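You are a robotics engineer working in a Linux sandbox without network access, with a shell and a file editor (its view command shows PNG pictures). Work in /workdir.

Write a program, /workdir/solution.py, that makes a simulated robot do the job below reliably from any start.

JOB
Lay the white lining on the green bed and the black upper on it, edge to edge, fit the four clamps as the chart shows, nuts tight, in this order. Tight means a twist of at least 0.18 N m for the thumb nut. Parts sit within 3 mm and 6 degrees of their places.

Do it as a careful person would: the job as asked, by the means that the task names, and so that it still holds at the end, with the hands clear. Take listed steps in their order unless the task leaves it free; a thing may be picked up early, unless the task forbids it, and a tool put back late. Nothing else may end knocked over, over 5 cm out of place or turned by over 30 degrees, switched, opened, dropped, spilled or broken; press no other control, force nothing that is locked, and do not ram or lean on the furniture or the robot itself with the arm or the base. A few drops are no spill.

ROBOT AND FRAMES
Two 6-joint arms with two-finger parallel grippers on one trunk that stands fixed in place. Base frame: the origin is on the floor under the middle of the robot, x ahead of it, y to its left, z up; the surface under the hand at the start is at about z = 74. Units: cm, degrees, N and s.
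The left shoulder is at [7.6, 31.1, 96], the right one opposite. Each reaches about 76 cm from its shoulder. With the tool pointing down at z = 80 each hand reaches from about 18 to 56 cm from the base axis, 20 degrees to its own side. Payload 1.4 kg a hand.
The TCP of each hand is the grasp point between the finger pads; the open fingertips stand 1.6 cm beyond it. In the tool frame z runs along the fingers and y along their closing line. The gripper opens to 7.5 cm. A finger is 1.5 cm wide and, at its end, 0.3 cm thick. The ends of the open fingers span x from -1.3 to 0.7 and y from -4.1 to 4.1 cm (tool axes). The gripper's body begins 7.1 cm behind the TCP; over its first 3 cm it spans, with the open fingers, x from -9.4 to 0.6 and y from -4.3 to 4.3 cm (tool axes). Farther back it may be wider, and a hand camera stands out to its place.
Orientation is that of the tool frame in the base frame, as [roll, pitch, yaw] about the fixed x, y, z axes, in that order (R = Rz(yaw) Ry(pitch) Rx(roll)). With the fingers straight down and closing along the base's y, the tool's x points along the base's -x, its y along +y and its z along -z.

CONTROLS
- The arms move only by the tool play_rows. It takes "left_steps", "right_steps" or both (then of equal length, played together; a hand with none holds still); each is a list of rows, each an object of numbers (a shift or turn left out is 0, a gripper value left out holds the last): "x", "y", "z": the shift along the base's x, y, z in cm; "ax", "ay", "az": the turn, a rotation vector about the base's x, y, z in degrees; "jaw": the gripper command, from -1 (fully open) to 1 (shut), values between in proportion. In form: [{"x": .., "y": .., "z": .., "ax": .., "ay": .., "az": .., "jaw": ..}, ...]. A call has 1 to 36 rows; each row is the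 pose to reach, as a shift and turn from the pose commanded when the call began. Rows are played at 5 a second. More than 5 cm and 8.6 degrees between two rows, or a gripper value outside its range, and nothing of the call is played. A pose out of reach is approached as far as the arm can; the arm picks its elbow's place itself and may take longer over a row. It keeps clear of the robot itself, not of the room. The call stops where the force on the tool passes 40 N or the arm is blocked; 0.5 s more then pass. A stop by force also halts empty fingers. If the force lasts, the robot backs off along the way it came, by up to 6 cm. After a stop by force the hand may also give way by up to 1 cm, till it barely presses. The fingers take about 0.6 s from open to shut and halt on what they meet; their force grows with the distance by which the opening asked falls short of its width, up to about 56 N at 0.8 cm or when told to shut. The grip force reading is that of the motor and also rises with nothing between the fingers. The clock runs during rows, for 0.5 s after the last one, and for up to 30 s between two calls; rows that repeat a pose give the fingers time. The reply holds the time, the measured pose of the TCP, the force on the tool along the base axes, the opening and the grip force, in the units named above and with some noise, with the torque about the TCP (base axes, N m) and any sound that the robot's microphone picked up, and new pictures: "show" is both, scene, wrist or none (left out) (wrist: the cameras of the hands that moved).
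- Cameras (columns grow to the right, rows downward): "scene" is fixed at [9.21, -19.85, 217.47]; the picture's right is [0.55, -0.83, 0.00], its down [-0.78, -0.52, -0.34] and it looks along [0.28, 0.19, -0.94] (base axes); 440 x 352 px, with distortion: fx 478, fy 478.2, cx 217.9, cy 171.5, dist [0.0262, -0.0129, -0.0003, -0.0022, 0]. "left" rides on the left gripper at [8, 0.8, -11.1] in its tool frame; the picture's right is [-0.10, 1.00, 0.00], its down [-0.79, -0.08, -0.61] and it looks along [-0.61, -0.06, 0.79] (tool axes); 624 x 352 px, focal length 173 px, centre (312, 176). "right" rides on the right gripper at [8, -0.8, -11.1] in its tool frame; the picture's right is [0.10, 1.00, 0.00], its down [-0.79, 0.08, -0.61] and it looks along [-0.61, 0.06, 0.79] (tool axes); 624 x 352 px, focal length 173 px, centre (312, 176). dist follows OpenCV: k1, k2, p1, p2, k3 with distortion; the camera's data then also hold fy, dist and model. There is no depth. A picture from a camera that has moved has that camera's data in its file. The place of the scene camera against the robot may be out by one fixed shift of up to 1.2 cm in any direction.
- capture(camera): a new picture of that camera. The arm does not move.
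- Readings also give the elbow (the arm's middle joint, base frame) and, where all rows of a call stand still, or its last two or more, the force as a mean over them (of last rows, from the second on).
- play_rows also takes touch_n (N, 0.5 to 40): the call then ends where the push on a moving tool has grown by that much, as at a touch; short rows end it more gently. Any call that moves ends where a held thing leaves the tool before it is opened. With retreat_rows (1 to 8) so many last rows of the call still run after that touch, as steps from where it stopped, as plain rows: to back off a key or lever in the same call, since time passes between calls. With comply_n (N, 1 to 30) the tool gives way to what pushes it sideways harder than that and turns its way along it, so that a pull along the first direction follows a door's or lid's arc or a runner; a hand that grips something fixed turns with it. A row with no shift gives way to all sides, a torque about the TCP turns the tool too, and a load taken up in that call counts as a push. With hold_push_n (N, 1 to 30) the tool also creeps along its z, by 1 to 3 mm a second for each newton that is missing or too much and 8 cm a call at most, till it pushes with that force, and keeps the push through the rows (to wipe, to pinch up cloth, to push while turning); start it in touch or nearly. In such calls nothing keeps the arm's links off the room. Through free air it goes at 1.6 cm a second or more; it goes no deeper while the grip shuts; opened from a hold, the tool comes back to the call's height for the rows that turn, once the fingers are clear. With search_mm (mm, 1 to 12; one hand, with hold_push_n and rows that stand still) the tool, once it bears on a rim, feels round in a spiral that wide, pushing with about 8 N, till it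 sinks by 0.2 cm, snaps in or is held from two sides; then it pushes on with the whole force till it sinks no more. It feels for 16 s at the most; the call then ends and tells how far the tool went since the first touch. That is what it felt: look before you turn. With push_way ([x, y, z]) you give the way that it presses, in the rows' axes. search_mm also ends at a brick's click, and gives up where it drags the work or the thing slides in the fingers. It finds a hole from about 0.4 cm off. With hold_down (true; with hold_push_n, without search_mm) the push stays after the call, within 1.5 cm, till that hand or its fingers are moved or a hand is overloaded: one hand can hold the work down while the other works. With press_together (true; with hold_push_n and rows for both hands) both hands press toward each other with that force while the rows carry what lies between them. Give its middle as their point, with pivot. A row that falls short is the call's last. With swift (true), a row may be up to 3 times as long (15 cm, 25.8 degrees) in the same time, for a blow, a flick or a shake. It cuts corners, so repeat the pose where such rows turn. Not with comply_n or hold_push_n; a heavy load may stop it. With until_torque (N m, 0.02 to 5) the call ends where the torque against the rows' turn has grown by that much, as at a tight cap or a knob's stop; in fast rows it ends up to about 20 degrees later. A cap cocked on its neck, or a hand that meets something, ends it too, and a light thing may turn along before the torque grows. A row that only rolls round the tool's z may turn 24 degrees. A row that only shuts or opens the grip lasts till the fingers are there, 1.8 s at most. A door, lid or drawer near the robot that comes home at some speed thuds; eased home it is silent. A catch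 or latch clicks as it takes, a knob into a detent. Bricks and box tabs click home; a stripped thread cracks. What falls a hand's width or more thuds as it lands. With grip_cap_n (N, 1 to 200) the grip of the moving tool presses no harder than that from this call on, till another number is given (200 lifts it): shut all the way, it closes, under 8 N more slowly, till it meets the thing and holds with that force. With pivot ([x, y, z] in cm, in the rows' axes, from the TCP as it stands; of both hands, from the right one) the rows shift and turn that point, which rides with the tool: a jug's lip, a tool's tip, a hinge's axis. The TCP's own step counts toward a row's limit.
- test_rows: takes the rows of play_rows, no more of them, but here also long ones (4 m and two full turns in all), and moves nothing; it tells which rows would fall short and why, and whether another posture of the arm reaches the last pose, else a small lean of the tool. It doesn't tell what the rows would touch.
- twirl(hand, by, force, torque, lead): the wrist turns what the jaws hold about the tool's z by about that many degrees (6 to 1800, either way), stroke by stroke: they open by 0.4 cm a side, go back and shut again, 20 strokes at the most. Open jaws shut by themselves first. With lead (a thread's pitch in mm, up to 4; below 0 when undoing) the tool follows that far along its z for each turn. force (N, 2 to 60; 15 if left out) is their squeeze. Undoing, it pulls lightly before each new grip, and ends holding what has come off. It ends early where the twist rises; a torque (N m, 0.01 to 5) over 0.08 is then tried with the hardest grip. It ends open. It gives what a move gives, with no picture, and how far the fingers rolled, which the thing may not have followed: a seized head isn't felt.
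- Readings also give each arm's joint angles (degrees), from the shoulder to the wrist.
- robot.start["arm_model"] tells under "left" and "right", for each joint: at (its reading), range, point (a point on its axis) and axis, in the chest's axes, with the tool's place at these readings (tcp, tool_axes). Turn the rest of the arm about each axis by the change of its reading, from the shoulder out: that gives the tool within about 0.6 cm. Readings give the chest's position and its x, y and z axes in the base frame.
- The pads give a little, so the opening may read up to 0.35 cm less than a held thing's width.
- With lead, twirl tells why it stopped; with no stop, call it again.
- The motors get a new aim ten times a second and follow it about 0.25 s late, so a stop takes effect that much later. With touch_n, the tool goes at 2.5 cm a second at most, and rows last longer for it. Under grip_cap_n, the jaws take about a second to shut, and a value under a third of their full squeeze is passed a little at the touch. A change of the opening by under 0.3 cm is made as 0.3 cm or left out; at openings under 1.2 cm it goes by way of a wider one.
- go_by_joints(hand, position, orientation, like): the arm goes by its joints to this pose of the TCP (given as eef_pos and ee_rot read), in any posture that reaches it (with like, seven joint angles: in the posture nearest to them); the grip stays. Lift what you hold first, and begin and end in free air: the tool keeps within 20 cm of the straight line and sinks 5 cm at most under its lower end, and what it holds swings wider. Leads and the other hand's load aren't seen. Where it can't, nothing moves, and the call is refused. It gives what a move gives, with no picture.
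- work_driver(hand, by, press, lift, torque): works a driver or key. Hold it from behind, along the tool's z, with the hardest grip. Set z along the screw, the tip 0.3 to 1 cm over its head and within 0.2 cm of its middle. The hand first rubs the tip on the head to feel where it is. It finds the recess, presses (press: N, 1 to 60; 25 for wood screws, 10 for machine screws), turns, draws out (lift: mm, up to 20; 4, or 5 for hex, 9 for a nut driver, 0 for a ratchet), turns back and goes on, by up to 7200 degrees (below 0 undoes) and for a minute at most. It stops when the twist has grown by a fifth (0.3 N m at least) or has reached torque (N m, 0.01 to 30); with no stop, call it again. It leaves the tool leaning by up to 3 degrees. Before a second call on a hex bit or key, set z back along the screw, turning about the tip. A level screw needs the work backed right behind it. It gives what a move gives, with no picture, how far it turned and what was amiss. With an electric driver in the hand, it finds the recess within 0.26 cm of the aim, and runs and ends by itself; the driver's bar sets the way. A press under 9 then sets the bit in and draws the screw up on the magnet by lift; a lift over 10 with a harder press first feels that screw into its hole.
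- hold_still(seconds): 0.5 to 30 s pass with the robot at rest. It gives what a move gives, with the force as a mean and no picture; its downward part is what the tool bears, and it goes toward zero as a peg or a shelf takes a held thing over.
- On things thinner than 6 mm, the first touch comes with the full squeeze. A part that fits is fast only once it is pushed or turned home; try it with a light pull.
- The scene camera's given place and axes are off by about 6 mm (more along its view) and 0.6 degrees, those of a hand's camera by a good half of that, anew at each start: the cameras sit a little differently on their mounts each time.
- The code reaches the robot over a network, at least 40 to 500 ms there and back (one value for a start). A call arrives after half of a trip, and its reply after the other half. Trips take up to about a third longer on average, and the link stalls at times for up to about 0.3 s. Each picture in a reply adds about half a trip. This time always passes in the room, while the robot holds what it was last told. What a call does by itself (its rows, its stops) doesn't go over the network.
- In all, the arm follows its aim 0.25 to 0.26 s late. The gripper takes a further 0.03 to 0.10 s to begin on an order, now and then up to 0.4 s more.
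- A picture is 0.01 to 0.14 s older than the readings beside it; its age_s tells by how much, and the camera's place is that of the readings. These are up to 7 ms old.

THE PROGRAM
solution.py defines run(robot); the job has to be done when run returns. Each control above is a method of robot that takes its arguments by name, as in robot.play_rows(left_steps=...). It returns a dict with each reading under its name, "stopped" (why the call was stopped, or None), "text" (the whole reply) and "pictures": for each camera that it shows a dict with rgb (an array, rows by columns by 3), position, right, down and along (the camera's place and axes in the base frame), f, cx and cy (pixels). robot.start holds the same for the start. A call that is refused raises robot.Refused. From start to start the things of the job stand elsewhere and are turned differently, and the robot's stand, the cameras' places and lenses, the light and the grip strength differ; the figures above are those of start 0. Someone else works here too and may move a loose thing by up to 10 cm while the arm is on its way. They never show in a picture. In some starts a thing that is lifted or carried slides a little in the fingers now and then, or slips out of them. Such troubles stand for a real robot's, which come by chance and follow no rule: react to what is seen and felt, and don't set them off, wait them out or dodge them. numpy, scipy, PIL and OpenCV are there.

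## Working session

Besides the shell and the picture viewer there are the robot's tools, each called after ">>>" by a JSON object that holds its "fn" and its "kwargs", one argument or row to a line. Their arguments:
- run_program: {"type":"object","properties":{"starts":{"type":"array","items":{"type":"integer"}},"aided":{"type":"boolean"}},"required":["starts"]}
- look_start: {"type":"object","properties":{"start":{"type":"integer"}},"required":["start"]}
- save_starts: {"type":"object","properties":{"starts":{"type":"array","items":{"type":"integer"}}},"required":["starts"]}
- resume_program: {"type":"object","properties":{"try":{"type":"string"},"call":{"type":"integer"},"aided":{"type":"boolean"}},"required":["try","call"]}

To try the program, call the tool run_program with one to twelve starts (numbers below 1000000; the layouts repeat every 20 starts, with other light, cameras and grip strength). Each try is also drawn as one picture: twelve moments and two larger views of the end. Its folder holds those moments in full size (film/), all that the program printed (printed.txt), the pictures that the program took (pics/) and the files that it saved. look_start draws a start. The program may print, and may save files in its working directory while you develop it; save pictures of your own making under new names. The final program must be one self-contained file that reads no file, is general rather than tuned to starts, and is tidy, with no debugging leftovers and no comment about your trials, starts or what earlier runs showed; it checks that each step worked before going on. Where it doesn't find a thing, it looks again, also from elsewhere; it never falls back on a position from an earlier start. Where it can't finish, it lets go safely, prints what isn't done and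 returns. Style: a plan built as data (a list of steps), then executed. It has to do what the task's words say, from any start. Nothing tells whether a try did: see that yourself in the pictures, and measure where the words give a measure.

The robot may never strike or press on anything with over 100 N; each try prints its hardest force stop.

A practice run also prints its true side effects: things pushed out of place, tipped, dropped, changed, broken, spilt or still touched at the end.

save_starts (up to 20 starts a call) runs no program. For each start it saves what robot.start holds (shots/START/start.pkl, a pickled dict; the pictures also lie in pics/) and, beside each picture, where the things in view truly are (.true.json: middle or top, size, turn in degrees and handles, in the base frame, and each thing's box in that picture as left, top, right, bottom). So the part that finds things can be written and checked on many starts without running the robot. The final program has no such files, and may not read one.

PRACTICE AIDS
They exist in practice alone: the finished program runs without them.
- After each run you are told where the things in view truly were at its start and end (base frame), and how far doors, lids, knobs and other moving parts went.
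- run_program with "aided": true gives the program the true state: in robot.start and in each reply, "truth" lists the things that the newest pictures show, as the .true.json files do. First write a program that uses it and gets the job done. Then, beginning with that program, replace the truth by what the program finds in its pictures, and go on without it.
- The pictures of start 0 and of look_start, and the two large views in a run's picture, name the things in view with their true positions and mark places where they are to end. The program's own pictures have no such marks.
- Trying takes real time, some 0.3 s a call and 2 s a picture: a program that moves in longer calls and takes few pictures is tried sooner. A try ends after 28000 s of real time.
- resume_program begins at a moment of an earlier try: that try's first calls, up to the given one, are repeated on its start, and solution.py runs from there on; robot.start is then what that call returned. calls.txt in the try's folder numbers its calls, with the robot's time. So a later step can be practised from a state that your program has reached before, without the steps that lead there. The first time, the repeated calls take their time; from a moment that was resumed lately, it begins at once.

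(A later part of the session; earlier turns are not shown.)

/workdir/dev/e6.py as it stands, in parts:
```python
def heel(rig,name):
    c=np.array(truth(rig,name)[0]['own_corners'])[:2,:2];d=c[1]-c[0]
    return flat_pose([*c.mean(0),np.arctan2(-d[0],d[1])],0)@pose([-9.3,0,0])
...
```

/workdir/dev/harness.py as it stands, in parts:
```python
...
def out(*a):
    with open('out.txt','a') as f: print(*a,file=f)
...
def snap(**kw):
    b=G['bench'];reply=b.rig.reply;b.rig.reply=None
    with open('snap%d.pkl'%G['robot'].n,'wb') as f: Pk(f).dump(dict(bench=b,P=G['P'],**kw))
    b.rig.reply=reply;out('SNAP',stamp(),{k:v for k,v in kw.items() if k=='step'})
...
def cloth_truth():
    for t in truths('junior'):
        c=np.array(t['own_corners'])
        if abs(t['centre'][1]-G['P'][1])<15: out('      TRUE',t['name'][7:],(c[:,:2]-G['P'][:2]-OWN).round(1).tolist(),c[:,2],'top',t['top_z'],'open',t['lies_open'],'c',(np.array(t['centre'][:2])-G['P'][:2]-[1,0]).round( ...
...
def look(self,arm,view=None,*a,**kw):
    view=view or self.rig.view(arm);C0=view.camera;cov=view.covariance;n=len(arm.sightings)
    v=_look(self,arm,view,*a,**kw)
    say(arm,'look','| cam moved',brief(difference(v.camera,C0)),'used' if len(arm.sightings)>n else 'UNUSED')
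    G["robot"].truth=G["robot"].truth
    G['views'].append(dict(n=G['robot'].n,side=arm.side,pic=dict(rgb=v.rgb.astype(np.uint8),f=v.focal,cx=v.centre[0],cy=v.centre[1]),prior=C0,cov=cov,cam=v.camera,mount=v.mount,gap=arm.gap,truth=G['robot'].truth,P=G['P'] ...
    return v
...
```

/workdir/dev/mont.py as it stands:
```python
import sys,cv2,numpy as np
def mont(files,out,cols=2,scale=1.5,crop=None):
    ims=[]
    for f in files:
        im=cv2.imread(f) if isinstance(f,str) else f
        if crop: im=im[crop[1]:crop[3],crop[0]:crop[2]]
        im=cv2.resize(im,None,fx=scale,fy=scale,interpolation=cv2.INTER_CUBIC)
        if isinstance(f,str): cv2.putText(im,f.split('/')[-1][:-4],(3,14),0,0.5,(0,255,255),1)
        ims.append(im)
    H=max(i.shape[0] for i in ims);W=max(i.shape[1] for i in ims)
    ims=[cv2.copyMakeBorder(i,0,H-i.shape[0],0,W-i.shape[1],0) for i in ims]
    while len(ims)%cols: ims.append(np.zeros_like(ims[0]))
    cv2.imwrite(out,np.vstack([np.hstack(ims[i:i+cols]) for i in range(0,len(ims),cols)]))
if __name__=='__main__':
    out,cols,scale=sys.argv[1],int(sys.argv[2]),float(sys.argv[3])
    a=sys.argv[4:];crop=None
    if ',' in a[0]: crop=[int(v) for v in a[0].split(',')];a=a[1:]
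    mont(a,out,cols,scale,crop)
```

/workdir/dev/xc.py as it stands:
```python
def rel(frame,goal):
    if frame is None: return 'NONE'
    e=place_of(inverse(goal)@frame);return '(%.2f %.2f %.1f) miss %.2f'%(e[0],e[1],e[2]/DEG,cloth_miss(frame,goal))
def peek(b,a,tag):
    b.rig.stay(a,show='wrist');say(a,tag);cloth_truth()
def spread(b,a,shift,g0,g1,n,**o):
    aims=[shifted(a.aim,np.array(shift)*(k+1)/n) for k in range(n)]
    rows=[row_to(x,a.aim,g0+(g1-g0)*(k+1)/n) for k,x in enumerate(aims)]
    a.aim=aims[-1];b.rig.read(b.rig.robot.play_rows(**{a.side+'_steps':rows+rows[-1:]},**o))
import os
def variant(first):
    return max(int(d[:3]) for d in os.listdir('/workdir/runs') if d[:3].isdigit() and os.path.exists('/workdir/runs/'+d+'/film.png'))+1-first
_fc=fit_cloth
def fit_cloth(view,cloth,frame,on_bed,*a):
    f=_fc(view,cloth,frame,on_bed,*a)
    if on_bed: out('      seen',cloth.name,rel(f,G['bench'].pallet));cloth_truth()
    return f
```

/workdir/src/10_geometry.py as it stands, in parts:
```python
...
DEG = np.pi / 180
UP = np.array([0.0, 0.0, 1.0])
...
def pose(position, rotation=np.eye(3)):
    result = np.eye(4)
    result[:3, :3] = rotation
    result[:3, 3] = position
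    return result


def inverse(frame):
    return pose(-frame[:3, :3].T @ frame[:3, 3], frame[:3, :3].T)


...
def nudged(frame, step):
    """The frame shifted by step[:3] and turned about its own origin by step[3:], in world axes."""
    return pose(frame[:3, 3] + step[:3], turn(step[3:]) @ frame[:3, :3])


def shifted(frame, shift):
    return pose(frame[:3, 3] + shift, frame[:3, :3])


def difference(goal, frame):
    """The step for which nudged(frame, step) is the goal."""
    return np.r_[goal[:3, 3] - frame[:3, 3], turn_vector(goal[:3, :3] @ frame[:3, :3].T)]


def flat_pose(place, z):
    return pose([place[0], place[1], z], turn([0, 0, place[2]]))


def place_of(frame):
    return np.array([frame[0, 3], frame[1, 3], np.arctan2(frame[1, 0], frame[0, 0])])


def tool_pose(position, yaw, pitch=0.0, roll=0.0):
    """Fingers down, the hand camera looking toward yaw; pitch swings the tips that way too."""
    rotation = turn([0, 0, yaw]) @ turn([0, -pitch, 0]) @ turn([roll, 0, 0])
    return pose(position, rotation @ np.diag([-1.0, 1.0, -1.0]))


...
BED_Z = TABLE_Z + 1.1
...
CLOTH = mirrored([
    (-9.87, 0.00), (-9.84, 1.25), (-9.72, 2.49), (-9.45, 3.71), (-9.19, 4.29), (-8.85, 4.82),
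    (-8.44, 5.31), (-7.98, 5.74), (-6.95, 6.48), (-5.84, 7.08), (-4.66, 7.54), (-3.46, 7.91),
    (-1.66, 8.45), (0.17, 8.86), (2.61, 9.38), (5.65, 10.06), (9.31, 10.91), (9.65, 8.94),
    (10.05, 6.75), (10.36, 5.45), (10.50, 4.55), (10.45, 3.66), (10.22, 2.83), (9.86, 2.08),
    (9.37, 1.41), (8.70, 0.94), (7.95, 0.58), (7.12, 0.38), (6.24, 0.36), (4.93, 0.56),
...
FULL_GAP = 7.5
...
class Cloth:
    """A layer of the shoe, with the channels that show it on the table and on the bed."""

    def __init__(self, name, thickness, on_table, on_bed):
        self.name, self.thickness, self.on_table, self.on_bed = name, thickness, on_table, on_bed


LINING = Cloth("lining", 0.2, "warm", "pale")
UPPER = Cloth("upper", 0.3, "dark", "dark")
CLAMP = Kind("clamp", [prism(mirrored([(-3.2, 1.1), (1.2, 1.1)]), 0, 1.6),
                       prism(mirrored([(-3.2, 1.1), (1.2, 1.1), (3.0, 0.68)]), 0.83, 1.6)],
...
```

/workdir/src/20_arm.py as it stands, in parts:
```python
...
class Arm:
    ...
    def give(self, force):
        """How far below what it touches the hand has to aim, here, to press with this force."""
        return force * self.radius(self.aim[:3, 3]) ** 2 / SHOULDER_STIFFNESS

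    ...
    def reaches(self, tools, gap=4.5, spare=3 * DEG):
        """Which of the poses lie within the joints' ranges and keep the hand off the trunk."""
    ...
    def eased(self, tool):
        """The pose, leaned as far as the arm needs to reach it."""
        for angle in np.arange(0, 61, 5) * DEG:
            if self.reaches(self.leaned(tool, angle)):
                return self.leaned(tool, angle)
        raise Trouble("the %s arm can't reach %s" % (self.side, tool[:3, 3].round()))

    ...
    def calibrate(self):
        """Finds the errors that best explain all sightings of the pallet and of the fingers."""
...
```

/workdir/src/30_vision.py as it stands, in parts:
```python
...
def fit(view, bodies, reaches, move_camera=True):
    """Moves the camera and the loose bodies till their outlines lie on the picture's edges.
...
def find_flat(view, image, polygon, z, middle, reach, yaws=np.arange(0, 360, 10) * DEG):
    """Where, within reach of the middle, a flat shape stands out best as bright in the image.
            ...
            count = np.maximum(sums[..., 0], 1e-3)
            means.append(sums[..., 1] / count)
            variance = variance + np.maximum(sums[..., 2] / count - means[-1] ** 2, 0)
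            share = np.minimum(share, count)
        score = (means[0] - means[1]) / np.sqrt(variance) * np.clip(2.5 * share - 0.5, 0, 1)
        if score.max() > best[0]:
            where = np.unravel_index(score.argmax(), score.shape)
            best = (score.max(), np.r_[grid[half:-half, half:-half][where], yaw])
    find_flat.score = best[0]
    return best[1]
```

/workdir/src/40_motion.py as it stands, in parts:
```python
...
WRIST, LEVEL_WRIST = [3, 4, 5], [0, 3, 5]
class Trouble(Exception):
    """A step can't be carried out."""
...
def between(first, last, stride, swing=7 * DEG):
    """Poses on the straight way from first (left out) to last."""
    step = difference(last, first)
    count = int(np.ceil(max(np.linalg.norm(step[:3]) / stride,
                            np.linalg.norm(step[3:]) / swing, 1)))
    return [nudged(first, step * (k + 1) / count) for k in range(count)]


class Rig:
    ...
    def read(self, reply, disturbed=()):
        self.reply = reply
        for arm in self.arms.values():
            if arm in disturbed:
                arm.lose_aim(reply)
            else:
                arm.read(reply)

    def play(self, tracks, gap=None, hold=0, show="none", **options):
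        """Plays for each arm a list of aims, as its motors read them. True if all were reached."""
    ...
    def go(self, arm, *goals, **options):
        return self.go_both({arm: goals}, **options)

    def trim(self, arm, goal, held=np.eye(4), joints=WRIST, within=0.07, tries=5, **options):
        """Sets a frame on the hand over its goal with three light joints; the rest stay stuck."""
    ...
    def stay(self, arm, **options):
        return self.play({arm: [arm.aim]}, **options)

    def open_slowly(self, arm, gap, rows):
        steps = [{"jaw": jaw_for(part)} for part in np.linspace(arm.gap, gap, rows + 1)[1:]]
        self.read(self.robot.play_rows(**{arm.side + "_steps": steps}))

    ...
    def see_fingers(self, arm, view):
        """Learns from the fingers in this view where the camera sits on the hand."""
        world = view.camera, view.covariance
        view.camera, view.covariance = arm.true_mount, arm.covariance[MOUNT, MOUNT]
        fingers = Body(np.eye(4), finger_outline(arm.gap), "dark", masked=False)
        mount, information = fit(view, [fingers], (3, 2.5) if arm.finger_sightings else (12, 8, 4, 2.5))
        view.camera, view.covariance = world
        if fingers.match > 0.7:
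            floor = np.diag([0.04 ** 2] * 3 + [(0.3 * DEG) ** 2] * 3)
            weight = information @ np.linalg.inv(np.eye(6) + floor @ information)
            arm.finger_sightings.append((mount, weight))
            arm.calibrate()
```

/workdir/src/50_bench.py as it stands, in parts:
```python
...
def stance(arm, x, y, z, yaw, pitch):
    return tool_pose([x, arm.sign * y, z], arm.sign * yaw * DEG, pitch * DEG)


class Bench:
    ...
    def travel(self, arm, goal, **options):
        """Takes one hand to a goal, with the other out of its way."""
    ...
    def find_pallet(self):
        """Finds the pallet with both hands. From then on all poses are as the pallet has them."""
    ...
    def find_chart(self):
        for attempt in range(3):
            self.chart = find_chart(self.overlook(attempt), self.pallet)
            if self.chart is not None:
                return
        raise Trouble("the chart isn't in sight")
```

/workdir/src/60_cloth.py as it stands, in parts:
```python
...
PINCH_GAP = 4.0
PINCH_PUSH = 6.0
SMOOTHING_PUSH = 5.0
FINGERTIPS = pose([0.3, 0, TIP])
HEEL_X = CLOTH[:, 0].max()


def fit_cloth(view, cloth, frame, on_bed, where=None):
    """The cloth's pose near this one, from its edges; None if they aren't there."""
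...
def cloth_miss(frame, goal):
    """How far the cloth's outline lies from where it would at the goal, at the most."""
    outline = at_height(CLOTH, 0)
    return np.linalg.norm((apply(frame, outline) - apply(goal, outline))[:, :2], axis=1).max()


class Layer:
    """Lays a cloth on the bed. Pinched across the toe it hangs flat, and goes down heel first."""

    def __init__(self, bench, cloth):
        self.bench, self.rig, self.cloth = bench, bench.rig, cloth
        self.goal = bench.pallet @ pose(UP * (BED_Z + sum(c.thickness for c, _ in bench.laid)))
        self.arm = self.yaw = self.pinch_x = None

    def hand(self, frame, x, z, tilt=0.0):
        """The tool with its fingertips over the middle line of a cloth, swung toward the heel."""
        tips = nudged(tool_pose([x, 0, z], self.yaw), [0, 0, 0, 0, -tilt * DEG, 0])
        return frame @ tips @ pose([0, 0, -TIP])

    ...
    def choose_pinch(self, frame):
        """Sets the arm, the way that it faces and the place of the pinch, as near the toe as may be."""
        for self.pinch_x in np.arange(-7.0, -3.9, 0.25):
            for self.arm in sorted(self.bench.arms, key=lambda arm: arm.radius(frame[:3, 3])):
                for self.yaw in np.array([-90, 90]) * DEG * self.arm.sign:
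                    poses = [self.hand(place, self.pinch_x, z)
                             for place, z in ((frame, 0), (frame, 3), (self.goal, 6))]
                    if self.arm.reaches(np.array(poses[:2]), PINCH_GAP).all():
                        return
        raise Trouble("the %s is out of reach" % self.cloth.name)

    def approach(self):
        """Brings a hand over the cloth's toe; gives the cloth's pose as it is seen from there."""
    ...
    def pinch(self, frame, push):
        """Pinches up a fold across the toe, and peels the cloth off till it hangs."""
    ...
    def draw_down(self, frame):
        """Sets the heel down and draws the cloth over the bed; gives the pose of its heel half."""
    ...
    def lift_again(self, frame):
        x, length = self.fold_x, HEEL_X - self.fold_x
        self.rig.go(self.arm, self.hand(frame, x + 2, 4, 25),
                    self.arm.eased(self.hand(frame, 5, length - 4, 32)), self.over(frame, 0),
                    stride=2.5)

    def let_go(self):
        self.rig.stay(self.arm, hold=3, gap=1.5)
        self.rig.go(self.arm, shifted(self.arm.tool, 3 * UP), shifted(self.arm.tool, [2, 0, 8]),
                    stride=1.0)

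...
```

```bash
cd /workdir && python3 - <<'E'
import re
p='src/60_cloth.py';s=open(p).read()
s=s.replace('''        """Sets the arm, the way that it faces and the place of the pinch, as near the toe as may be."""
''','''        """Sets the arm, the way that it faces, and the pinch as near the toe as it reaches."""
''')
s=s.replace('''                    poses = [self.hand(place, self.pinch_x, z)
                             for place, z in ((frame, 0), (frame, 3), (self.goal, 6))]
                    if self.arm.reaches(np.array(poses[:2]), PINCH_GAP).all():
''','''                    poses = np.array([self.hand(frame, self.pinch_x, z) for z in (0, 3)])
                    if self.arm.reaches(poses, PINCH_GAP).all():
''')
i=s.index('    def let_go(self):')
s=s[:i]+'''    def put_down(self):
        """Lays the hanging cloth and takes it up again till it comes down in its place."""
        goal = self.goal @ pose([-self.cloth.spring, 0, 0])
        if self.bench.laid:
            goal = nudged(goal, difference(self.bench.laid[-1], goal) * [0.5, 0.5, 0, 0, 0, 0.5])
        aim = goal
        for attempt in range(LAYS):
            seen = self.draw_down(aim)
            allowed = self.cloth.allowed_miss + 0.03 * attempt
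            if (not self.holds or attempt == LAYS - 1
                    or seen is not None and cloth_miss(seen, goal) < allowed):
                break
            self.lift_again(aim)
            if seen is not None:
                aim = nudged(aim, difference(goal, seen) * (0.9 if attempt < 2 else 0.6))
        self.let_go()

    def let_go(self):
        self.rig.stay(self.arm, hold=3, gap=1.5)
        self.rig.go(self.arm, shifted(self.arm.tool, 3 * UP), shifted(self.arm.tool, [2, 0, 8]),
                    stride=1.0)

    def inspect(self):
        """The pose of the cloth on the bed, seen from above."""
        for view in BED_VIEWS:
            self.bench.travel(self.arm, self.arm.eased(self.bench.pallet @ stance(self.arm, *view)),
                              gap=FULL_GAP, show="wrist")
            frame = fit_cloth(self.bench.look(self.arm, covered=True), self.cloth, self.goal, True)
            if frame is not None:
                return frame
        raise Trouble("the %s doesn't lie flat on the bed" % self.cloth.name)

    def press(self, frame, x, gap):
        """Presses the fingertips on the laid cloth, one on each side of its middle line."""
        arm = self.arm
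        for pitch in np.arange(0, 41, 5) * DEG:
            tool = frame @ tool_pose([x, 0, self.cloth.thickness], 0, pitch) @ inverse(FINGERTIPS)
            if arm.reaches(np.array([shifted(tool, z * UP) for z in (-2, 3)]), FULL_GAP).all():
                break
        self.bench.travel(arm, shifted(tool, 3 * UP), gap=gap)
        self.rig.go(arm, shifted(tool, 0.8 * UP))
        self.rig.trim(arm, tool, within=0.15, tries=2)
        self.rig.go(arm, shifted(tool, -arm.give(SMOOTHING_PUSH) * UP), stride=0.6, pressing=True,
                    show="wrist" if gap == FULL_GAP else "none")

    def lift_off(self):
        self.rig.relax(self.arm)
        tool = self.arm.tool
        self.rig.go(self.arm, shifted(tool, 0.6 * UP), shifted(tool, 3 * UP), stride=1.0)

    def smooth(self, frame):
        """Strokes out the ridge that the pinch leaves along the toe."""
        for x, gap in ((-4.5, 6.2), (-6.5, 6.5)):
            self.press(frame, x, gap)
            self.rig.open_slowly(self.arm, FULL_GAP, 4)
            self.lift_off()

    def slide(self, frame, goal):
        """Slides the cloths on the bed under the fingertips, till the top one lies at the goal."""
        self.press(frame, 2, FULL_GAP)
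        for _ in range(5):
            view = self.bench.look(self.arm, covered=True, pressing=True)
            frame = fit_cloth(view, self.cloth, frame, True)
            if frame is None:
                break
            step = difference(goal, frame)
            step *= np.abs(step) > [0.09, 0.09, 1, 1, 1, 0.9 * DEG]
            if not step.any():
                break
            tips = nudged(frame, 0.75 * step) @ inverse(frame) @ self.arm.tool @ FINGERTIPS
            self.rig.trim(self.arm, tips, FINGERTIPS, LEVEL_WRIST, within=0.06, tries=7)
        self.lift_off()

    def settle(self):
        """Slides what lies on the bed till its layers are about their place; notes where."""
        frame = self.inspect()
        below = [inverse(frame) @ layer for layer in self.bench.laid]
        goal = self.goal
        for offset in below:
            goal = goal @ flat_pose(-place_of(offset) / 2, 0)
        for _ in range(3):
            if lies_at(frame, goal, 0.15):
                break
            self.slide(frame, goal)
            frame = self.inspect()
        self.bench.laid = [frame @ offset for offset in below] + [frame]

    def run(self):
        for push in PINCH_PUSHES:
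            if self.pinch(self.approach(), push):
                break
        else:
            raise Trouble("the %s can't be pinched up" % self.cloth.name)
        self.put_down()
        if self.cloth is LINING:
            self.smooth(self.inspect())
        self.settle()
        if not all(lies_at(layer, self.goal, 0.3) for layer in self.bench.laid):
            print("The %s may be more than 3 mm from its place." % self.cloth.name)
'''
s=s.replace("PINCH_PUSH = 6.0\n","PINCH_PUSHES = (6, 8, 11, 14)\nLAYS = 8\n").replace("SMOOTHING_PUSH = 5.0","SMOOTHING_PUSH = 4.0")
s=s.replace("HEEL_X = CLOTH[:, 0].max()\n","HEEL_X = CLOTH[:, 0].max()\nBED_VIEWS = [(1, 1, 86, -15, 0), (2, 4, 88, -45, 0)]\n")
s=s.replace('''class Layer:''','''def lies_at(frame, goal, within):
    """Whether the cloth's middle is this near its goal, and no edge is twice as far off."""
    return np.hypot(*difference(goal, frame)[:2]) < within and cloth_miss(frame, goal) < 2 * within


class Layer:''')
s=s.replace("self.goal = bench.pallet @ pose(UP * (BED_Z + sum(c.thickness for c, _ in bench.laid)))","self.goal = bench.pallet @ pose(UP * (BED_Z + LINING.thickness * len(bench.laid)))")
open(p,'w').write(s)

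p='src/10_geometry.py';s=open(p).read()
s=s.replace('''    """A layer of the shoe, with the channels that show it on the table and on the bed."""

    def __init__(self, name, thickness, on_table, on_bed):
        self.name, self.thickness, self.on_table, self.on_bed = name, thickness, on_table, on_bed
''','''    """A layer of the shoe, with the channels that show it on the table and on the bed.

    Let go, it springs a little toward the heel. The lining can still be slid into place then.
    """

    def __init__(self, name, thickness, on_table, on_bed, spring, allowed_miss):
        self.name, self.thickness, self.on_table, self.on_bed = name, thickness, on_table, on_bed
        self.spring, self.allowed_miss = spring, allowed_miss
''')
s=s.replace('"warm", "pale")','"warm", "pale", 0.3, 0.6)').replace('"dark", "dark")','"dark", "dark", 0.05, 0.2)')
open(p,'w').write(s)

p='src/30_vision.py';s=open(p).read()
s=s.replace("    find_flat.score = best[0]\n","");open(p,'w').write(s)

p='src/40_motion.py';s=open(p).read()
s=s.replace('''    def open_slowly(''','''    def relax(self, arm):
        """Takes back the push of a hand that leans on something, without moving it."""
        self.play({arm: between(arm.aim, arm.read_pose, 0.7)})

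    def open_slowly(''')
s=s.replace('''        mount, information = fit(view, [fingers], (3, 2.5) if arm.finger_sightings else (12, 8, 4, 2.5))
''','''        reaches = (3, 2.5) if arm.finger_sightings else (12, 8, 4, 2.5)
        mount, information = fit(view, [fingers], reaches)
''')
open(p,'w').write(s)
E
cat > dev/x9.py <<'E'
def experiment(b,st):
    b.find_pallet();b.find_chart()
    for a in b.arms: b.calibrate(a)
    snap()
    for c in (LINING,UPPER):
        Layer(b,c).run();out('DONE',c.name);cloth_truth();snap()
E
python3 build.py 70 dev/harness.py dev/xc.py dev/x9.py; python3 dev/layouts.py | cut -c1-200 | head -24
```

```text
 0 P(43,-0)  C(56,38)L50/+88 C(68,33)L62/+35 C(62,7)L61/-14 C(55,22)L49/+136 N(56,-24)R50 N(60,-45)R56 N(65,-9)R62 N(52,-35)R46
 1 P(33,-0)  C(63,26)L58/+163 C(52,20)L48/-105 C(52,8)L51/-168 C(45,30)L39/+123 N(42,-22)R37 N(51,-6)R51 N(44,-38)R39 N(55,-39)R50
 2 P(43,-10)  C(60,-1)R61/+47 C(54,19)L49/-5 C(75,24)L69/-107 C(58,12)L55/-150 N(69,-46)R65 N(56,-30)R50 N(54,-52)R53 N(60,-22)R54
 3 P(43,-0)  C(58,8)L56/-96 C(53,32)L47/-82 C(76,34)L71/+116 C(63,35)L57/+83 N(39,-47)R37 N(58,-18)R53 N(60,-32)R54 N(54,-37)R49
 4 P(33,-10)  C(51,14)L48/+144 C(46,7)L47/-174 C(49,-0)R53/-59 C(52,26)L47/+178 N(53,-43)R49 N(43,-50)R42 N(45,-32)R39 N(45,-44)R41
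 5 P(33,-0)  C(47,28)L41/+24 C(60,34)L54/+137 C(50,12)L48/+5 C(52,35)L46/+34 N(47,-6)R47 N(50,-42)R46 N(49,-30)R43 N(50,-24)R45
 6 P(38,-0)  C(54,27)L48/-23 C(56,4)L57/-80 C(48,30)L42/+83 C(58,13)L55/-68 N(62,-36)R56 N(54,-11)R52 N(58,-28)R53 N(54,-28)R48
 7 P(38,-5)  C(50,18)L45/-171 C(55,12)L52/-9 C(54,28)L48/-20 C(56,-10)R54/+56 N(71,-33)R65 N(56,-38)R50 N(47,-46)R45 N(57,-21)R52
 8 P(33,-10)  C(49,12)L47/+138 C(42,10)L41/+126 C(47,24)L41/+116 C(52,1)L55/-48 N(56,-41)R51 N(46,-54)R46 N(52,-28)R46 N(49,-44)R45
 9 P(38,-0)  C(74,35)L68/+159 C(52,24)L47/-105 C(62,31)L56/+166 C(55,-0)R57/-103 N(46,-20)R42 N(55,-12)R52 N(64,-33)R58 N(56,-19)R51
10 P(33,5)  C(46,27)L41/+119 C(43,37)L38/-133 C(49,16)L46/+97 C(52,42)L48/+5 N(49,2)L52 N(52,-27)R46 N(57,-22)R52 N(49,-45)R46
11 P(33,-10)  C(46,25)L41/+41 C(42,17)L38/+119 C(50,-4)R51/+126 C(49,-25)R44/-159 N(48,-44)R45 N(52,-12)R49 N(49,-49)R47 N(47,-37)R41
12 P(33,-5)  C(58,23)L53/-73 C(48,22)L43/+139 C(51,-2)R53/+166 C(51,14)L48/-53 N(58,-35)R52 N(63,-38)R58 N(49,-15)R45 N(49,-27)R43
13 P(38,-0)  C(62,17)L57/+80 C(52,17)L48/-165 C(50,40)L45/+2 C(68,36)L63/+54 N(54,-30)R49 N(54,-4)R55 N(55,-11)R53 N(46,-21)R41
14 P(33,-0)  C(54,24)L48/-168 C(63,25)L58/-51 C(48,-5)R48/+146 C(44,26)L38/-56 N(43,-45)R40 N(64,-32)R58 N(49,-34)R43 N(42,-22)R37
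15 P(38,-0)  C(48,32)L43/+30 C(52,19)L47/-26 C(62,25)L56/-167 C(54,10)L52/-171 N(53,-16)R49 N(43,-46)R40 N(47,-23)R42 N(54,-24)R48
16 P(33,-0)  C(48,29)L42/-48 C(50,10)L48/+67 C(49,18)L44/+83 C(49,2)L51/+144 N(48,-11)R46 N(40,-44)R37 N(53,-28)R47 N(47,-22)R42
17 P(38,-0)  C(50,41)L45/+116 C(60,29)L54/+64 C(49,32)L43/+149 C(52,16)L48/+154 N(64,-30)R58 N(47,-30)R41 N(52,-7)R52 N(50,-21)R45
18 P(33,-0)  C(52,14)L49/+142 C(50,34)L44/+93 C(61,24)L55/+123 C(46,24)L41/+7 N(48,-5)R49 N(56,-38)R50 N(44,-36)R39 N(49,-15)R46
19 P(33,5)  C(44,27)L38/+44 C(67,32)L61/-97 C(53,32)L47/-109 C(50,17)L46/+68 N(53,-37)R48 N(50,-4)R51 N(43,-23)R38 N(49,-19)R45
```

>>> {"fn": "run_program", "kwargs": {
  "starts": [2,19],
  "aided": true
}}

```text
start 2: the program ran to its end; ended at 167 s after 56 calls; force stops 0; side effects: junior lining is still touched; picture: runs/041_start2/film.png
truly, at the start (base frame, cm): junior lining middle [40.2, 21.0, 74.1], its own corners [[48.5, 10.1, 74.1], [48.5, 31.9, 74.1], [30.4, 25.8, 74.1], [30.4, 16.2, 74.1]], 100% lying open; junior upper middle [40.2, -42.0, 74.2], its own corners [[48.5, -52.9, 74.2], [48.5, -31.1, 74.2], [30.4, -37.2, 74.2], [30.4, -46.8, 74.2]], 100% lying open; finger clamp middle [59.7, -0.6, 74.8], turned -104.0 degrees; finger clamp middle [53.9, 18.8, 74.8], turned 162.0 degrees; finger clamp middle [74.8, 23.6, 74.8], turned 68.0 degrees; finger clamp middle [58.4, 11.9, 74.8], turned 11.0 degrees; thumb nut middle [69.1, -46.5, 74.7], turned 69.0 degrees; thumb nut middle [55.6, -29.5, 74.7], turned -82.0 degrees; thumb nut middle [54.4, -52.5, 74.7], turned 59.0 degrees; thumb nut middle [59.7, -22.3, 74.7], turned -123.0 degrees
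truly, at the end (base frame, cm): junior lining middle [43.2, -14.5, 76.7], its own corners [[41.4, -27.5, 78.6], [56.1, -10.3, 74.6], [40.2, -7.5, 75.2], [35.8, -14.5, 75.2]], 83% lying open; junior upper middle [40.2, -42.0, 74.2], its own corners [[48.5, -52.9, 74.2], [48.5, -31.1, 74.2], [30.4, -37.2, 74.2], [30.4, -46.8, 74.2]], 100% lying open; finger clamp middle [59.7, -0.6, 74.8], turned -104.0 degrees; finger clamp middle [53.9, 18.8, 74.8], turned 162.0 degrees; finger clamp middle [74.8, 23.6, 74.8], turned 68.0 degrees; finger clamp middle [58.4, 11.9, 74.8], turned 11.0 degrees; thumb nut middle [69.1, -46.5, 74.7], turned 69.0 degrees; thumb nut middle [55.6, -29.5, 74.7], turned -82.0 degrees; thumb nut middle [54.4, -52.5, 74.7], turned 59.0 degrees; thumb nut middle [59.7, -22.3, 74.7], turned -123.0 degrees; left insole middle [39.3, -63.7, 75.2], turned -90.0 degrees; chart middle [75.2, -8.7, 87.3], turned -89.0 degrees; left midsole middle [39.3, -73.5, 74.7], turned -90.0 degrees; side pad middle [54.5, -63.5, 74.4], turned -90.0 degrees; ball pad middle [54.5, -69.0, 74.4], turned -90.0 degrees

start 19: the program ran to its end; ended at 315 s after 155 calls; force stops 0; side effects: none; picture: runs/041_start19/film.png
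truly, at the start (base frame, cm): junior lining middle [30.2, 36.0, 74.1], its own corners [[38.5, 25.1, 74.1], [38.5, 46.9, 74.1], [20.4, 40.8, 74.1], [20.4, 31.2, 74.1]], 100% lying open; junior upper middle [30.2, -27.0, 74.2], its own corners [[38.5, -37.9, 74.2], [38.5, -16.1, 74.2], [20.4, -22.2, 74.2], [20.4, -31.8, 74.2]], 100% lying open; finger clamp middle [43.6, 27.4, 74.8], turned -140.0 degrees; finger clamp middle [66.9, 32.5, 74.8], turned 85.0 degrees; finger clamp middle [53.2, 32.0, 74.8], turned 73.0 degrees; finger clamp middle [49.8, 16.8, 74.8], turned -129.0 degrees; thumb nut middle [53.4, -37.0, 74.7], turned -170.0 degrees; thumb nut middle [50.0, -4.0, 74.7], turned -149.0 degrees; thumb nut middle [43.2, -23.2, 74.7], turned 151.0 degrees; thumb nut middle [49.3, -18.6, 74.7], turned -90.0 degrees; left insole middle [29.3, -48.7, 75.2], turned -90.0 degrees; chart middle [66.0, 1.7, 87.3], turned -85.0 degrees; insole rest middle [29.3, -48.7, 74.5], turned -90.0 degrees; side pad middle [44.5, -48.5, 74.4], turned -90.0 degrees
truly, at the end (base frame, cm): junior lining middle [33.5, 4.6, 75.2], its own corners [[41.6, -6.4, 75.2], [41.7, 15.5, 75.2], [23.9, 9.0, 75.2], [23.8, 0.0, 75.3]], 100% lying open; junior upper middle [34.1, 4.6, 76.2], its own corners [[42.3, -6.2, 75.4], [42.0, 15.5, 75.5], [24.9, 8.5, 76.4], [25.2, 0.3, 76.8]], 100% lying open; finger clamp middle [43.6, 27.4, 74.8], turned -140.0 degrees; finger clamp middle [66.9, 32.5, 74.8], turned 85.0 degrees; finger clamp middle [53.2, 32.0, 74.8], turned 73.0 degrees; finger clamp middle [49.8, 16.8, 74.8], turned -129.0 degrees; thumb nut middle [53.4, -37.0, 74.7], turned -170.0 degrees; thumb nut middle [50.0, -4.0, 74.7], turned -149.0 degrees; thumb nut middle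 [43.2, -23.2, 74.7], turned 151.0 degrees; thumb nut middle [49.3, -18.6, 74.7], turned -90.0 degrees; chart middle [66.0, 1.7, 87.3], turned -85.0 degrees
The upper may be more than 3 mm from its place.
```

```bash
cd /workdir; cat > dev/cl.sh <<'E'
#!/bin/bash
# compact cloth log of a run
awk '/look/{t=$1" "$2" "$3; next} /seen/{printf "%s %s\n",t,$0; next} /TRUE/{sub(/\[7[0-9.]+ .*top/," top");print; next} /capture/{next} {print}' $1/out.txt | cut -c1-${W:-170} | sed 's/  */ /g'
E
chmod +x dev/cl.sh; for d in $(ls -d runs/* | tail -2); do echo $d; dev/cl.sh $d; done
```

```text
runs/041_start19
SNAP 16 t56 w70 {}
26 t85 w139 seen lining NONE
 TRUE lining [[-9.6, -3.9], [3.9, -10.4], [3.7, -0.8], [2.3, 0.8]] top 79.7 open 0.88 c [-0.4 -3.6]
29 t94 w166 seen lining NONE
 TRUE lining [[-9.9, -4.6], [3.8, -10.4], [3.6, -0.7], [2.2, 0.9]] top 79.6 open 0.9 c [-0.6 -3.7]
32 t104 w185 seen lining NONE
 TRUE lining [[-9.9, -5.0], [3.7, -10.5], [3.5, -0.7], [2.1, 0.9]] top 79.6 open 0.91 c [-0.7 -3.7]
35 t113 w203 seen lining NONE
 TRUE lining [[-9.8, -5.3], [3.4, -10.6], [3.2, -0.8], [1.8, 0.9]] top 79.7 open 0.92 c [-1. -3.8]
38 t123 w224 seen lining NONE
 TRUE lining [[-10.0, -5.0], [3.7, -10.6], [3.5, -0.7], [2.1, 0.9]] top 79.6 open 0.92 c [-0.8 -3.8]
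41 t132 w244 seen lining NONE
 TRUE lining [[-9.9, -5.3], [3.7, -10.7], [3.5, -0.8], [2.0, 0.8]] top 79.8 open 0.91 c [-0.8 -3.9]
44 t142 w262 seen lining NONE
 TRUE lining [[-9.9, -5.0], [3.7, -10.5], [3.5, -0.7], [2.0, 1.0]] top 79.7 open 0.92 c [-0.8 -3.7]
47 t152 w280 seen lining NONE
 TRUE lining [[-9.9, -5.1], [3.6, -10.7], [3.5, -0.8], [1.9, 0.9]] top 79.8 open 0.9 c [-0.8 -3.8]
50 t161 w288 seen lining (0.43 -3.70 -31.4) miss 11.20
 TRUE lining [[-9.6, -5.5], [4.2, -10.6], [3.9, -0.0], [-0.9, 2.6]] top 78.8 open 1.0 c [-0.8 -3.9]
64 t186 w321 seen lining (0.17 -3.42 -34.8) miss 11.68
 TRUE lining [[-9.7, -5.4], [4.2, -10.9], [4.0, 0.6], [-1.3, 3.1]] top 78.7 open 1.0 c [-0.9 -3.7]
69 t192 w332 seen lining (-0.84 -3.01 -38.4) miss 11.83
 TRUE lining [[-9.9, -5.6], [4.0, -11.2], [4.1, 1.1], [-1.5, 3.8]] top 77.3 open 1.0 c [-1.1 -3.5]
77 t200 w348 seen lining (-0.21 -0.96 -12.2) miss 3.81
 TRUE lining [[-3.0, -1.8], [1.7, -3.2], [1.0, 0.5], [-0.9, 1.3]] top 77.8 open 1.0 c [-0.4 -1. ]
85 t207 w362 seen lining (-0.05 0.24 -7.0) miss 1.66
 TRUE lining [[-1.4, -0.6], [1.0, -0.9], [0.6, 0.7], [-0.3, 1.4]] top 75.7 open 1.0 c [-0.1 0.1]
93 t213 w375 seen lining (0.10 0.42 -5.5) miss 1.40
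 TRUE lining [[-1.0, -0.3], [0.9, -0.5], [0.6, 0.7], [-0.1, 1.4]] top 75.7 open 1.0 c [0.1 0.3]
101 t220 w387 seen lining (0.13 0.44 -5.6) miss 1.44
 TRUE lining [[-1.0, -0.3], [0.9, -0.5], [0.6, 0.7], [-0.1, 1.4]] top 75.7 open 1.0 c [0.1 0.3]
111 t232 w405 seen lining (0.11 0.39 -5.1) miss 1.30
 TRUE lining [[-1.0, -0.2], [0.9, -0.5], [0.6, 0.7], [-0.1, 1.4]] top 75.7 open 1.0 c [0.1 0.3]
116 t238 w411 seen lining (0.12 0.38 -5.0) miss 1.28
 TRUE lining [[-1.0, -0.2], [0.9, -0.5], [0.6, 0.7], [-0.1, 1.4]] top 75.7 open 1.0 c [0.1 0.3]
124 t244 w424 seen lining (-0.07 0.25 -2.4) miss 0.68
 TRUE lining [[-0.6, -0.0], [0.2, -0.2], [0.2, 0.1], [-0.0, 0.8]] top 75.7 open 1.0 c [-0.1 0.2]
129 t248 w432 seen lining (0.00 0.01 1.1) miss 0.28
 TRUE lining [[-0.2, 0.2], [-0.1, -0.0], [0.1, -0.3], [0.2, 0.3]] top 75.7 open 1.0 c [-0.1 0.1]
131 t249 w435 seen lining (-0.03 0.07 0.2) miss 0.12
 TRUE lining [[-0.2, 0.2], [-0.1, -0.0], [0.1, -0.3], [0.1, 0.4]] top 75.8 open 1.0 c [-0.1 0.1]
134 t254 w441 seen lining (-0.06 0.03 0.3) miss 0.14
 TRUE lining [[-0.2, 0.2], [-0.1, 0.1], [0.1, -0.3], [0.2, 0.3]] top 75.8 open 1.0 c [-0.1 0.1]
DONE lining
 TRUE lining [[-0.2, 0.2], [-0.1, 0.1], [0.1, -0.3], [0.2, 0.3]] top 75.8 open 1.0 c [-0.1 0.1]
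SNAP 134 t254 w441 {}
146 t287 w495 seen upper (0.01 -0.16 -2.2) miss 0.69
 TRUE lining [[-0.3, 0.1], [-0.2, 0.1], [0.1, -0.3], [-0.0, 0.3]] top 75.5 open 1.0 c [-0.1 0.1]
 TRUE upper [[-0.4, -0.4], [0.4, -0.7], [2.1, -1.1], [1.3, 1.1]] top 78.1 open 1.0 c [ 0.3 -0.2]
149 t296 w517 seen upper (0.05 -0.20 -1.4) miss 0.54
 TRUE lining [[-0.3, 0.1], [-0.2, 0.1], [-0.0, -0.2], [-0.0, 0.4]] top 75.4 open 1.0 c [-0.2 0.1]
 TRUE upper [[-0.1, -0.2], [0.3, -0.6], [2.3, -1.4], [1.4, 0.9]] top 77.9 open 1.0 c [ 0.3 -0.3]
152 t306 w538 seen upper (-0.11 0.06 -0.1) miss 0.13
 TRUE lining [[-0.4, -0.0], [-0.2, 0.1], [-0.0, -0.3], [-0.1, 0.4]] top 75.4 open 1.0 c [-0.2 0.1]
 TRUE upper [[-0.0, 0.4], [-0.1, -0.1], [2.0, -1.2], [1.5, 1.1]] top 77.9 open 1.0 c [0.2 0.1]
155 t315 w548 seen upper (0.29 0.15 0.2) miss 0.38
 TRUE lining [[-0.4, -0.0], [-0.3, 0.1], [-0.0, -0.3], [-0.1, 0.3]] top 75.5 open 1.0 c [-0.2 0.1]
 TRUE upper [[0.3, 0.2], [-0.0, 0.1], [1.0, -0.8], [1.3, 0.6]] top 78.4 open 1.0 c [0.4 0.1]
DONE upper
 TRUE lining [[-0.4, -0.0], [-0.3, 0.1], [-0.0, -0.3], [-0.1, 0.3]] top 75.5 open 1.0 c [-0.2 0.1]
 TRUE upper [[0.3, 0.2], [-0.0, 0.1], [1.0, -0.8], [1.3, 0.6]] top 78.4 open 1.0 c [0.4 0.1]
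SNAP 155 t315 w548 {}
END 155 t315 w548
runs/041_start2
SNAP 16 t53 w69 {}
34 t100 w163 seen lining NONE
 TRUE lining [[-8.4, -5.7], [3.4, -10.0], [5.8, -1.9], [2.0, 0.8]] top 80.3 open 0.87 c [-0.7 -3.7]
37 t109 w182 seen lining NONE
 TRUE lining [[-8.4, -5.8], [3.6, -10.8], [6.2, -2.0], [2.4, 0.7]] top 80.2 open 0.83 c [-0.6 -3.9]
40 t118 w200 seen lining NONE
 TRUE lining [[-8.5, -5.6], [3.6, -10.5], [6.2, -2.0], [2.7, 0.5]] top 80.1 open 0.82 c [-0.6 -3.8]
43 t128 w221 seen lining NONE
 TRUE lining [[-8.1, -5.6], [3.5, -10.6], [6.2, -2.0], [2.5, 0.6]] top 80.3 open 0.84 c [-0.6 -3.9]
46 t137 w242 seen lining NONE
 TRUE lining [[-8.7, -5.7], [3.5, -10.8], [5.8, -1.7], [2.1, 0.8]] top 80.2 open 0.81 c [-0.8 -3.9]
49 t146 w260 seen lining NONE
 TRUE lining [[-8.7, -5.8], [3.4, -10.8], [5.6, -1.6], [2.3, 0.7]] top 80.3 open 0.81 c [-0.9 -3.9]
52 t156 w278 seen lining NONE
 TRUE lining [[-8.4, -5.6], [3.3, -9.9], [5.5, -1.6], [2.2, 0.6]] top 80.6 open 0.83 c [-0.7 -3.7]
55 t165 w298 seen lining NONE
 TRUE lining [[-9.0, -6.0], [3.5, -10.7], [5.8, -1.8], [2.5, 0.4]] top 80.4 open 0.81 c [-0.8 -4. ]
Traceback (most recent call last):
 File "solution.py", line 1558, in run
 try: experiment(G['bench'],st)
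 ~~~~~~~~~~^^^^^^^^^^^^^^^
 File "solution.py", line 1584, in experiment
 Layer(b,c).run();out('DONE',c.name);cloth_truth();snap()
 ~~~~~~~~~~~~~~^^
 File "solution.py", line 1477, in run
 self.put_down()
 ~~~~~~~~~~~~~^^
 File "solution.py", line 1399, in put_down
 self.let_go()
 ~~~~~~~~~~~^^
 File "solution.py", line 1403, in let_go
 self.rig.go(self.arm, shifted(self.arm.tool, 3 * UP), shifted(self.arm.tool, [2, 0, 8]),
 ~~~~~~~~~~~^^^^^^^^^^^^^^^^^^^^^^^^^^^^^^^^^^^^^^^^^^^^^^^^^^^^^^^^^^^^^^^^^^^^^^^^^^^^^
 File "solution.py", line 1002, in go
 return self.go_both({arm: goals}, **options)
 ~~~~~~~~~~~~^^^^^^^^^^^^^^^^^^^^^^^^^
 File "solution.py", line 993, in go_both
 routes = {arm: self.route(arm, poses, stride, options.get("swift", False))
 ~~~~~~~~~~^^^^^^^^^^^^^^^^^^^^^^^^^^^^^^^^^^^^^^^^^^^^^^^^^
 File "solution.py", line 979, in route
 raise Trouble("the %s arm can't reach %s" % (arm.side, tool[:3, 3].round()))
<run_path>.Trouble: the left arm can't reach [ 37. -11. 83.]

END 56 t167 w301
```

```bash
cd /workdir && ls runs/041_start19/pics | head -50 | tr '\n' ' '; ls runs/041_start19/film; grep -n "look" runs/041_start19/out.txt | sed -n 17,22p | cut -c1-200;  grep -n "look" runs/041_start2/out.txt | sed -n 17,24p | cut -c1-200; sed -n 17,27p runs/041_start19/calls.txt | cut -c1-200
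```

```text
000_left.json 000_left.png 000_right.json 000_right.png 000_scene.json 000_scene.png 001_left.json 001_left.png 001_right.json 001_right.png 002_left.json 002_left.png 002_right.json 002_right.png 005_left.json 005_left.png 007_left.json 007_left.png 008_left.json 008_left.png 010_left.json 010_left.png 011_left.json 011_left.png 013_left.json 013_left.png 016_right.json 016_right.png 017_right.json 017_right.png 019_right.json 019_right.png 020_right.json 020_right.png 021_right.json 021_right.png 023_right.json 023_right.png 024_left.json 024_left.png 024_right.json 024_right.png 027_left.json 027_left.png 037_left.json 037_left.png 041_left.json 041_left.png 045_left.json 045_left.png 00_0s.png
01_18s.png
02_42s.png
03_67s.png
04_85s.png
05_113s.png
06_132s.png
07_161s.png
08_194s.png
09_228s.png
10_269s.png
11_315s.png
18:17 t60 w75 look l [-2.58 13.93 96.35] yaw 1.0 tilt [-0.23 -0.11] F [-4.5  2.8 -2.9] M [-0.05 -0.06 -0.05] gap 7.51 0.1 | cam moved [ 0.06 -0.02  0.03] [-0.1 -0.4  0.1] used
19:19 t67 w83 look l [-8.69 31.48 81.45] yaw -89.8 tilt [-0.73  0.18] F [ 4.1 -0.6 -0.5] M [-0.03  0.1   0.03] gap 4.0 0.0 | cam moved [0. 0. 0.] [0. 0. 0.] UNUSED
20:26 t85 w139 look l [-5.48 -0.15 77.96] yaw -90.1 tilt [15.9  -0.06] F [-2.3  2.1  0.8] M [-0.04 -0.15  0.02] gap 0.2 59.5 | cam moved [-0.16 -0.   -0.  ] [-0.   0.1 -0.1] used
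23:29 t94 w166 look l [-5.63 -0.12 77.9 ] yaw -90.4 tilt [15.71 -0.02] F [-2.6  3.6  0.7] M [-0.04 -0.17  0.01] gap 0.2 60.3 | cam moved [-0.04  0.02  0.02] [ 0. -0.  0.] used
26:32 t104 w185 look l [-5.73 -0.1  77.9 ] yaw -90.2 tilt [15.61 -0.08] F [-3.2  3.8  1. ] M [-0.04 -0.17 -0.02] gap 0.2 60.1 | cam moved [-0.01  0.02 -0.  ] [ 0. -0. -0.] used
29:35 t113 w203 look l [-6.03 -0.15 77.96] yaw -90.2 tilt [15.51 -0.15] F [-3.1  4.2  0.5] M [-0.08 -0.18  0.02] gap 0.2 60.2 | cam moved [-0.01  0.    0.  ] [ 0.  0. -0.] used
18:17 t56 w73 look l [-11.32  30.05  96.16] yaw -1.3 tilt [-0.1  -0.09] F [-4.3  2.  -1.5] M [ 0.    0.05 -0.08] gap 7.5 0.1 | cam moved [ 0.02 -0.    0.05] [-0.1 -0.1  0. ] used
19:19 t64 w82 look l [-8.62 31.54 81.73] yaw -89.6 tilt [0.21 0.1 ] F [2.2 1.  1.6] M [-0.04  0.1   0.05] gap 4.0 0.1 | cam moved [0. 0. 0.] [0. 0. 0.] UNUSED
20:25 t76 w104 look l [-11.24  29.68  95.94] yaw -1.7 tilt [0.21 0.53] F [-1.3  0.1 -3.6] M [-0.02 -0.07 -0.07] gap 7.5 0.1 | cam moved [-0.02  0.    0.05] [-0.1 -0.1  0. ] used
21:27 t83 w112 look l [-8.57 31.86 81.67] yaw -90.2 tilt [ 0.23 -0.2 ] F [-1.2  0.7  2.8] M [0.11 0.04 0.08] gap 4.0 0.1 | cam moved [0. 0. 0.] [0. 0. 0.] UNUSED
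22:34 t100 w163 look l [-5.92  0.07 77.78] yaw -90.0 tilt [15.56  0.28] F [-5.3  7.9  0.7] M [-0.01 -0.11 -0.04] gap 0.2 52.6 | cam moved [-0.1   0.03 -0.  ] [-0.1  0.1  0.1] used
25:37 t109 w182 look l [-5.75  0.   77.65] yaw -90.0 tilt [15.57  0.26] F [-5.1  9.   1. ] M [ 0.01 -0.12 -0.05] gap 0.2 52.5 | cam moved [-0.01  0.03  0.  ] [-0.1 -0.   0.1] used
28:40 t118 w200 look l [-5.8  -0.02 77.49] yaw -90.1 tilt [15.57  0.11] F [-0.9  1.6  1.5] M [ 0.06 -0.1  -0.03] gap 0.2 52.9 | cam moved [-0.01 -0.01 -0.01] [-0.  0.  0.] used
31:43 t128 w221 look l [-5.75  0.09 77.59] yaw -90.0 tilt [15.28  0.13] F [-2.8  4.3  1. ] M [ 0.04 -0.12 -0.05] gap 0.2 52.8 | cam moved [-0.03 -0.04  0.01] [-0.1  0.  -0.1] used
17 59.5 s play_rows
18 62.5 s play_rows
19 66.8 s play_rows
20 68.2 s play_rows
21 70.5 s play_rows
22 72.8 s play_rows
23 73.8 s play_rows
24 76.3 s play_rows
25 79.6 s play_rows
26 84.6 s play_rows
27 87.6 s play_rows
```

View /workdir/runs/041_start19/film.png

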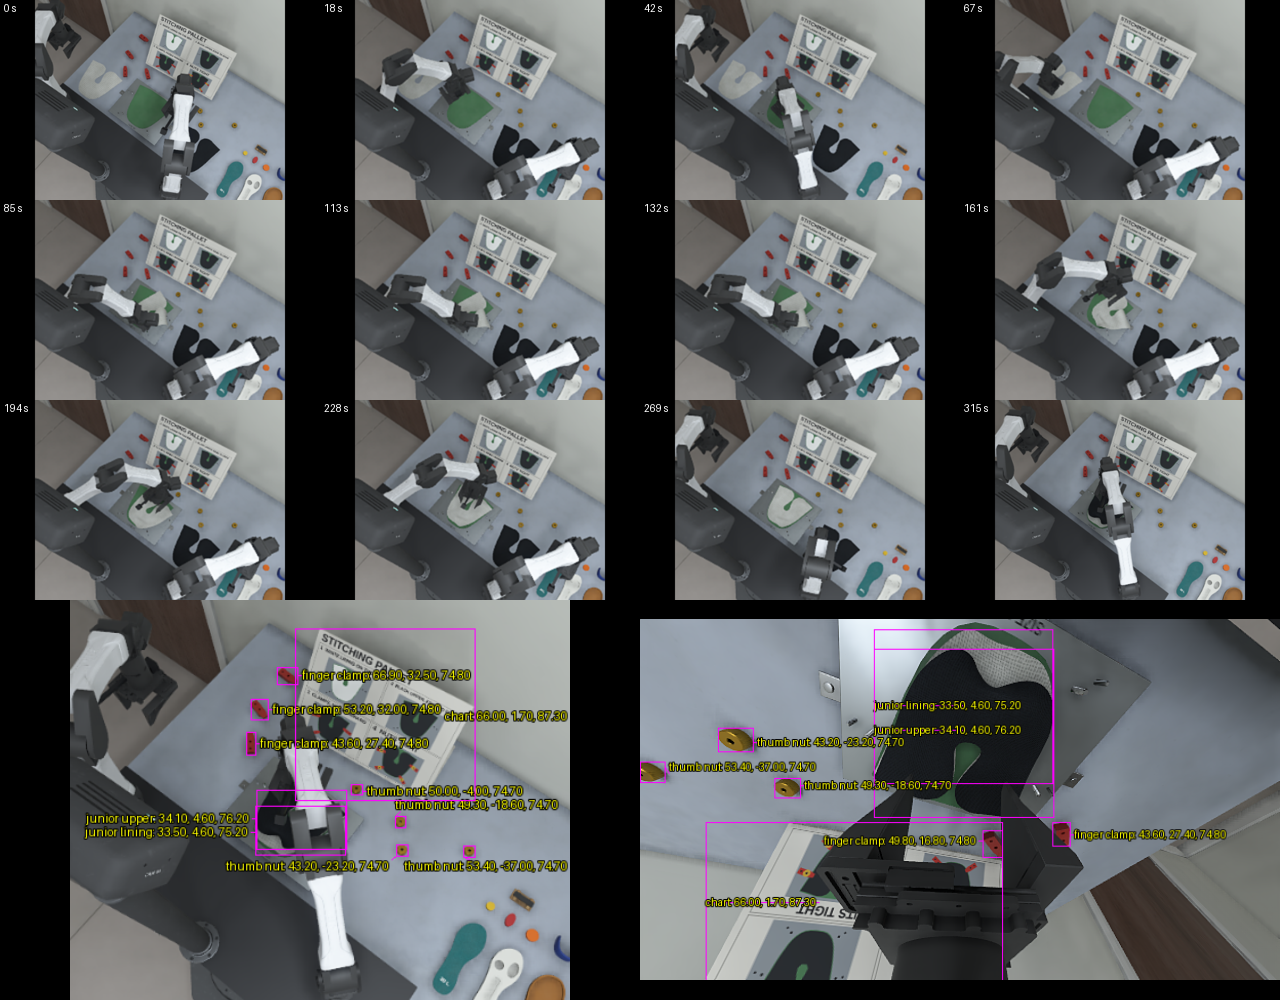

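```bash
cd /workdir && ls runs/032_start1/pics/*left.png runs/041_start2/pics/*left.png | tr '\n' ' ' | sed 's#runs/##g;s#/pics/#:#g'; grep -h "pinched\|look l" runs/03[12]_start1/out.txt | cut -c1-150 | tail -8; python3 dev/mont.py v/m.png 2 1 runs/041_start19/pics/027_left.png runs/041_start19/pics/037_left.png $(ls runs/032_start1/pics/*left.png | tail -4 | head -1) $(ls runs/041_start2/pics/*left.png | tail -1)
```

```text
032_start1:026_left.png 032_start1:029_left.png 032_start1:042_left.png 032_start1:046_left.png 032_start1:050_left.png 032_start1:054_left.png 041_start2:000_left.png 041_start2:001_left.png 041_start2:002_left.png 041_start2:005_left.png 041_start2:006_left.png 041_start2:008_left.png 041_start2:009_left.png 041_start2:010_left.png 041_start2:012_left.png 041_start2:023_left.png 041_start2:026_left.png 041_start2:034_left.png 041_start2:037_left.png 041_start2:047_left.png 041_start2:051_left.png 041_start2:055_left.png 041_start2:059_left.png 041_start2:063_left.png 041_start2:067_left.png 041_start2:071_left.png 041_start2:075_left.png 17 t61 w6 look l [-3.64 20.2  96.08] yaw -1.3 tilt [ 0.4  -0.39] F [ 3.8 -0.5  1.8] M [-0.01  0.02 -0.06] gap 7.5 0.0 | cam moved [-0.01  0.06  0.05] 
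19 t69 w17 look l [-7.94 31.79 81.52] yaw -90.0 tilt [-0.22 -0.04] F [ 6.5 -2.5 -1.3] M [0.02 0.05 0.08] gap 4.0 0.1 | cam moved [0. 0. 0.] [0. 0. 0.]
26 t85 w61 pinched l [ 6.06 31.22 92.49] yaw -90.0 tilt [32.84 -0.22] F [-4.9 -0.4 -1.2] M [-0.07  0.07  0.  ] gap 0.28 10.6 True
28 t93 w90 look l [-4.89  0.19 78.1 ] yaw -90.2 tilt [15.46  0.03] F [-2.5  4.4  1. ] M [ 0.   -0.13  0.04] gap 0.28 10.5 | cam moved [-0.17 -0.01  0.
31 t103 w127 look l [-5.17 -0.23 77.89] yaw -84.8 tilt [15.4  1.1] F [-2.4  4.9  1.3] M [-0.11 -0.1   0.02] gap 0.28 10.3 | cam moved [ 0.01  0.05 -0.
34 t113 w165 look l [-5.38  0.19 77.85] yaw -84.6 tilt [15.29  1.45] F [-1.6  2.8  1.7] M [ 0.01 -0.13 -0.01] gap 0.28 11.1 | cam moved [-0.01  0.02 -
37 t122 w182 look l [ 1.    0.99 85.92] yaw -15.0 tilt [0.01 0.49] F [-7.8  6.4 -1.2] M [-0.09 -0.15 -0.04] gap 7.5 0.0 | cam moved [ 0.09 -0.02 -0.04
```

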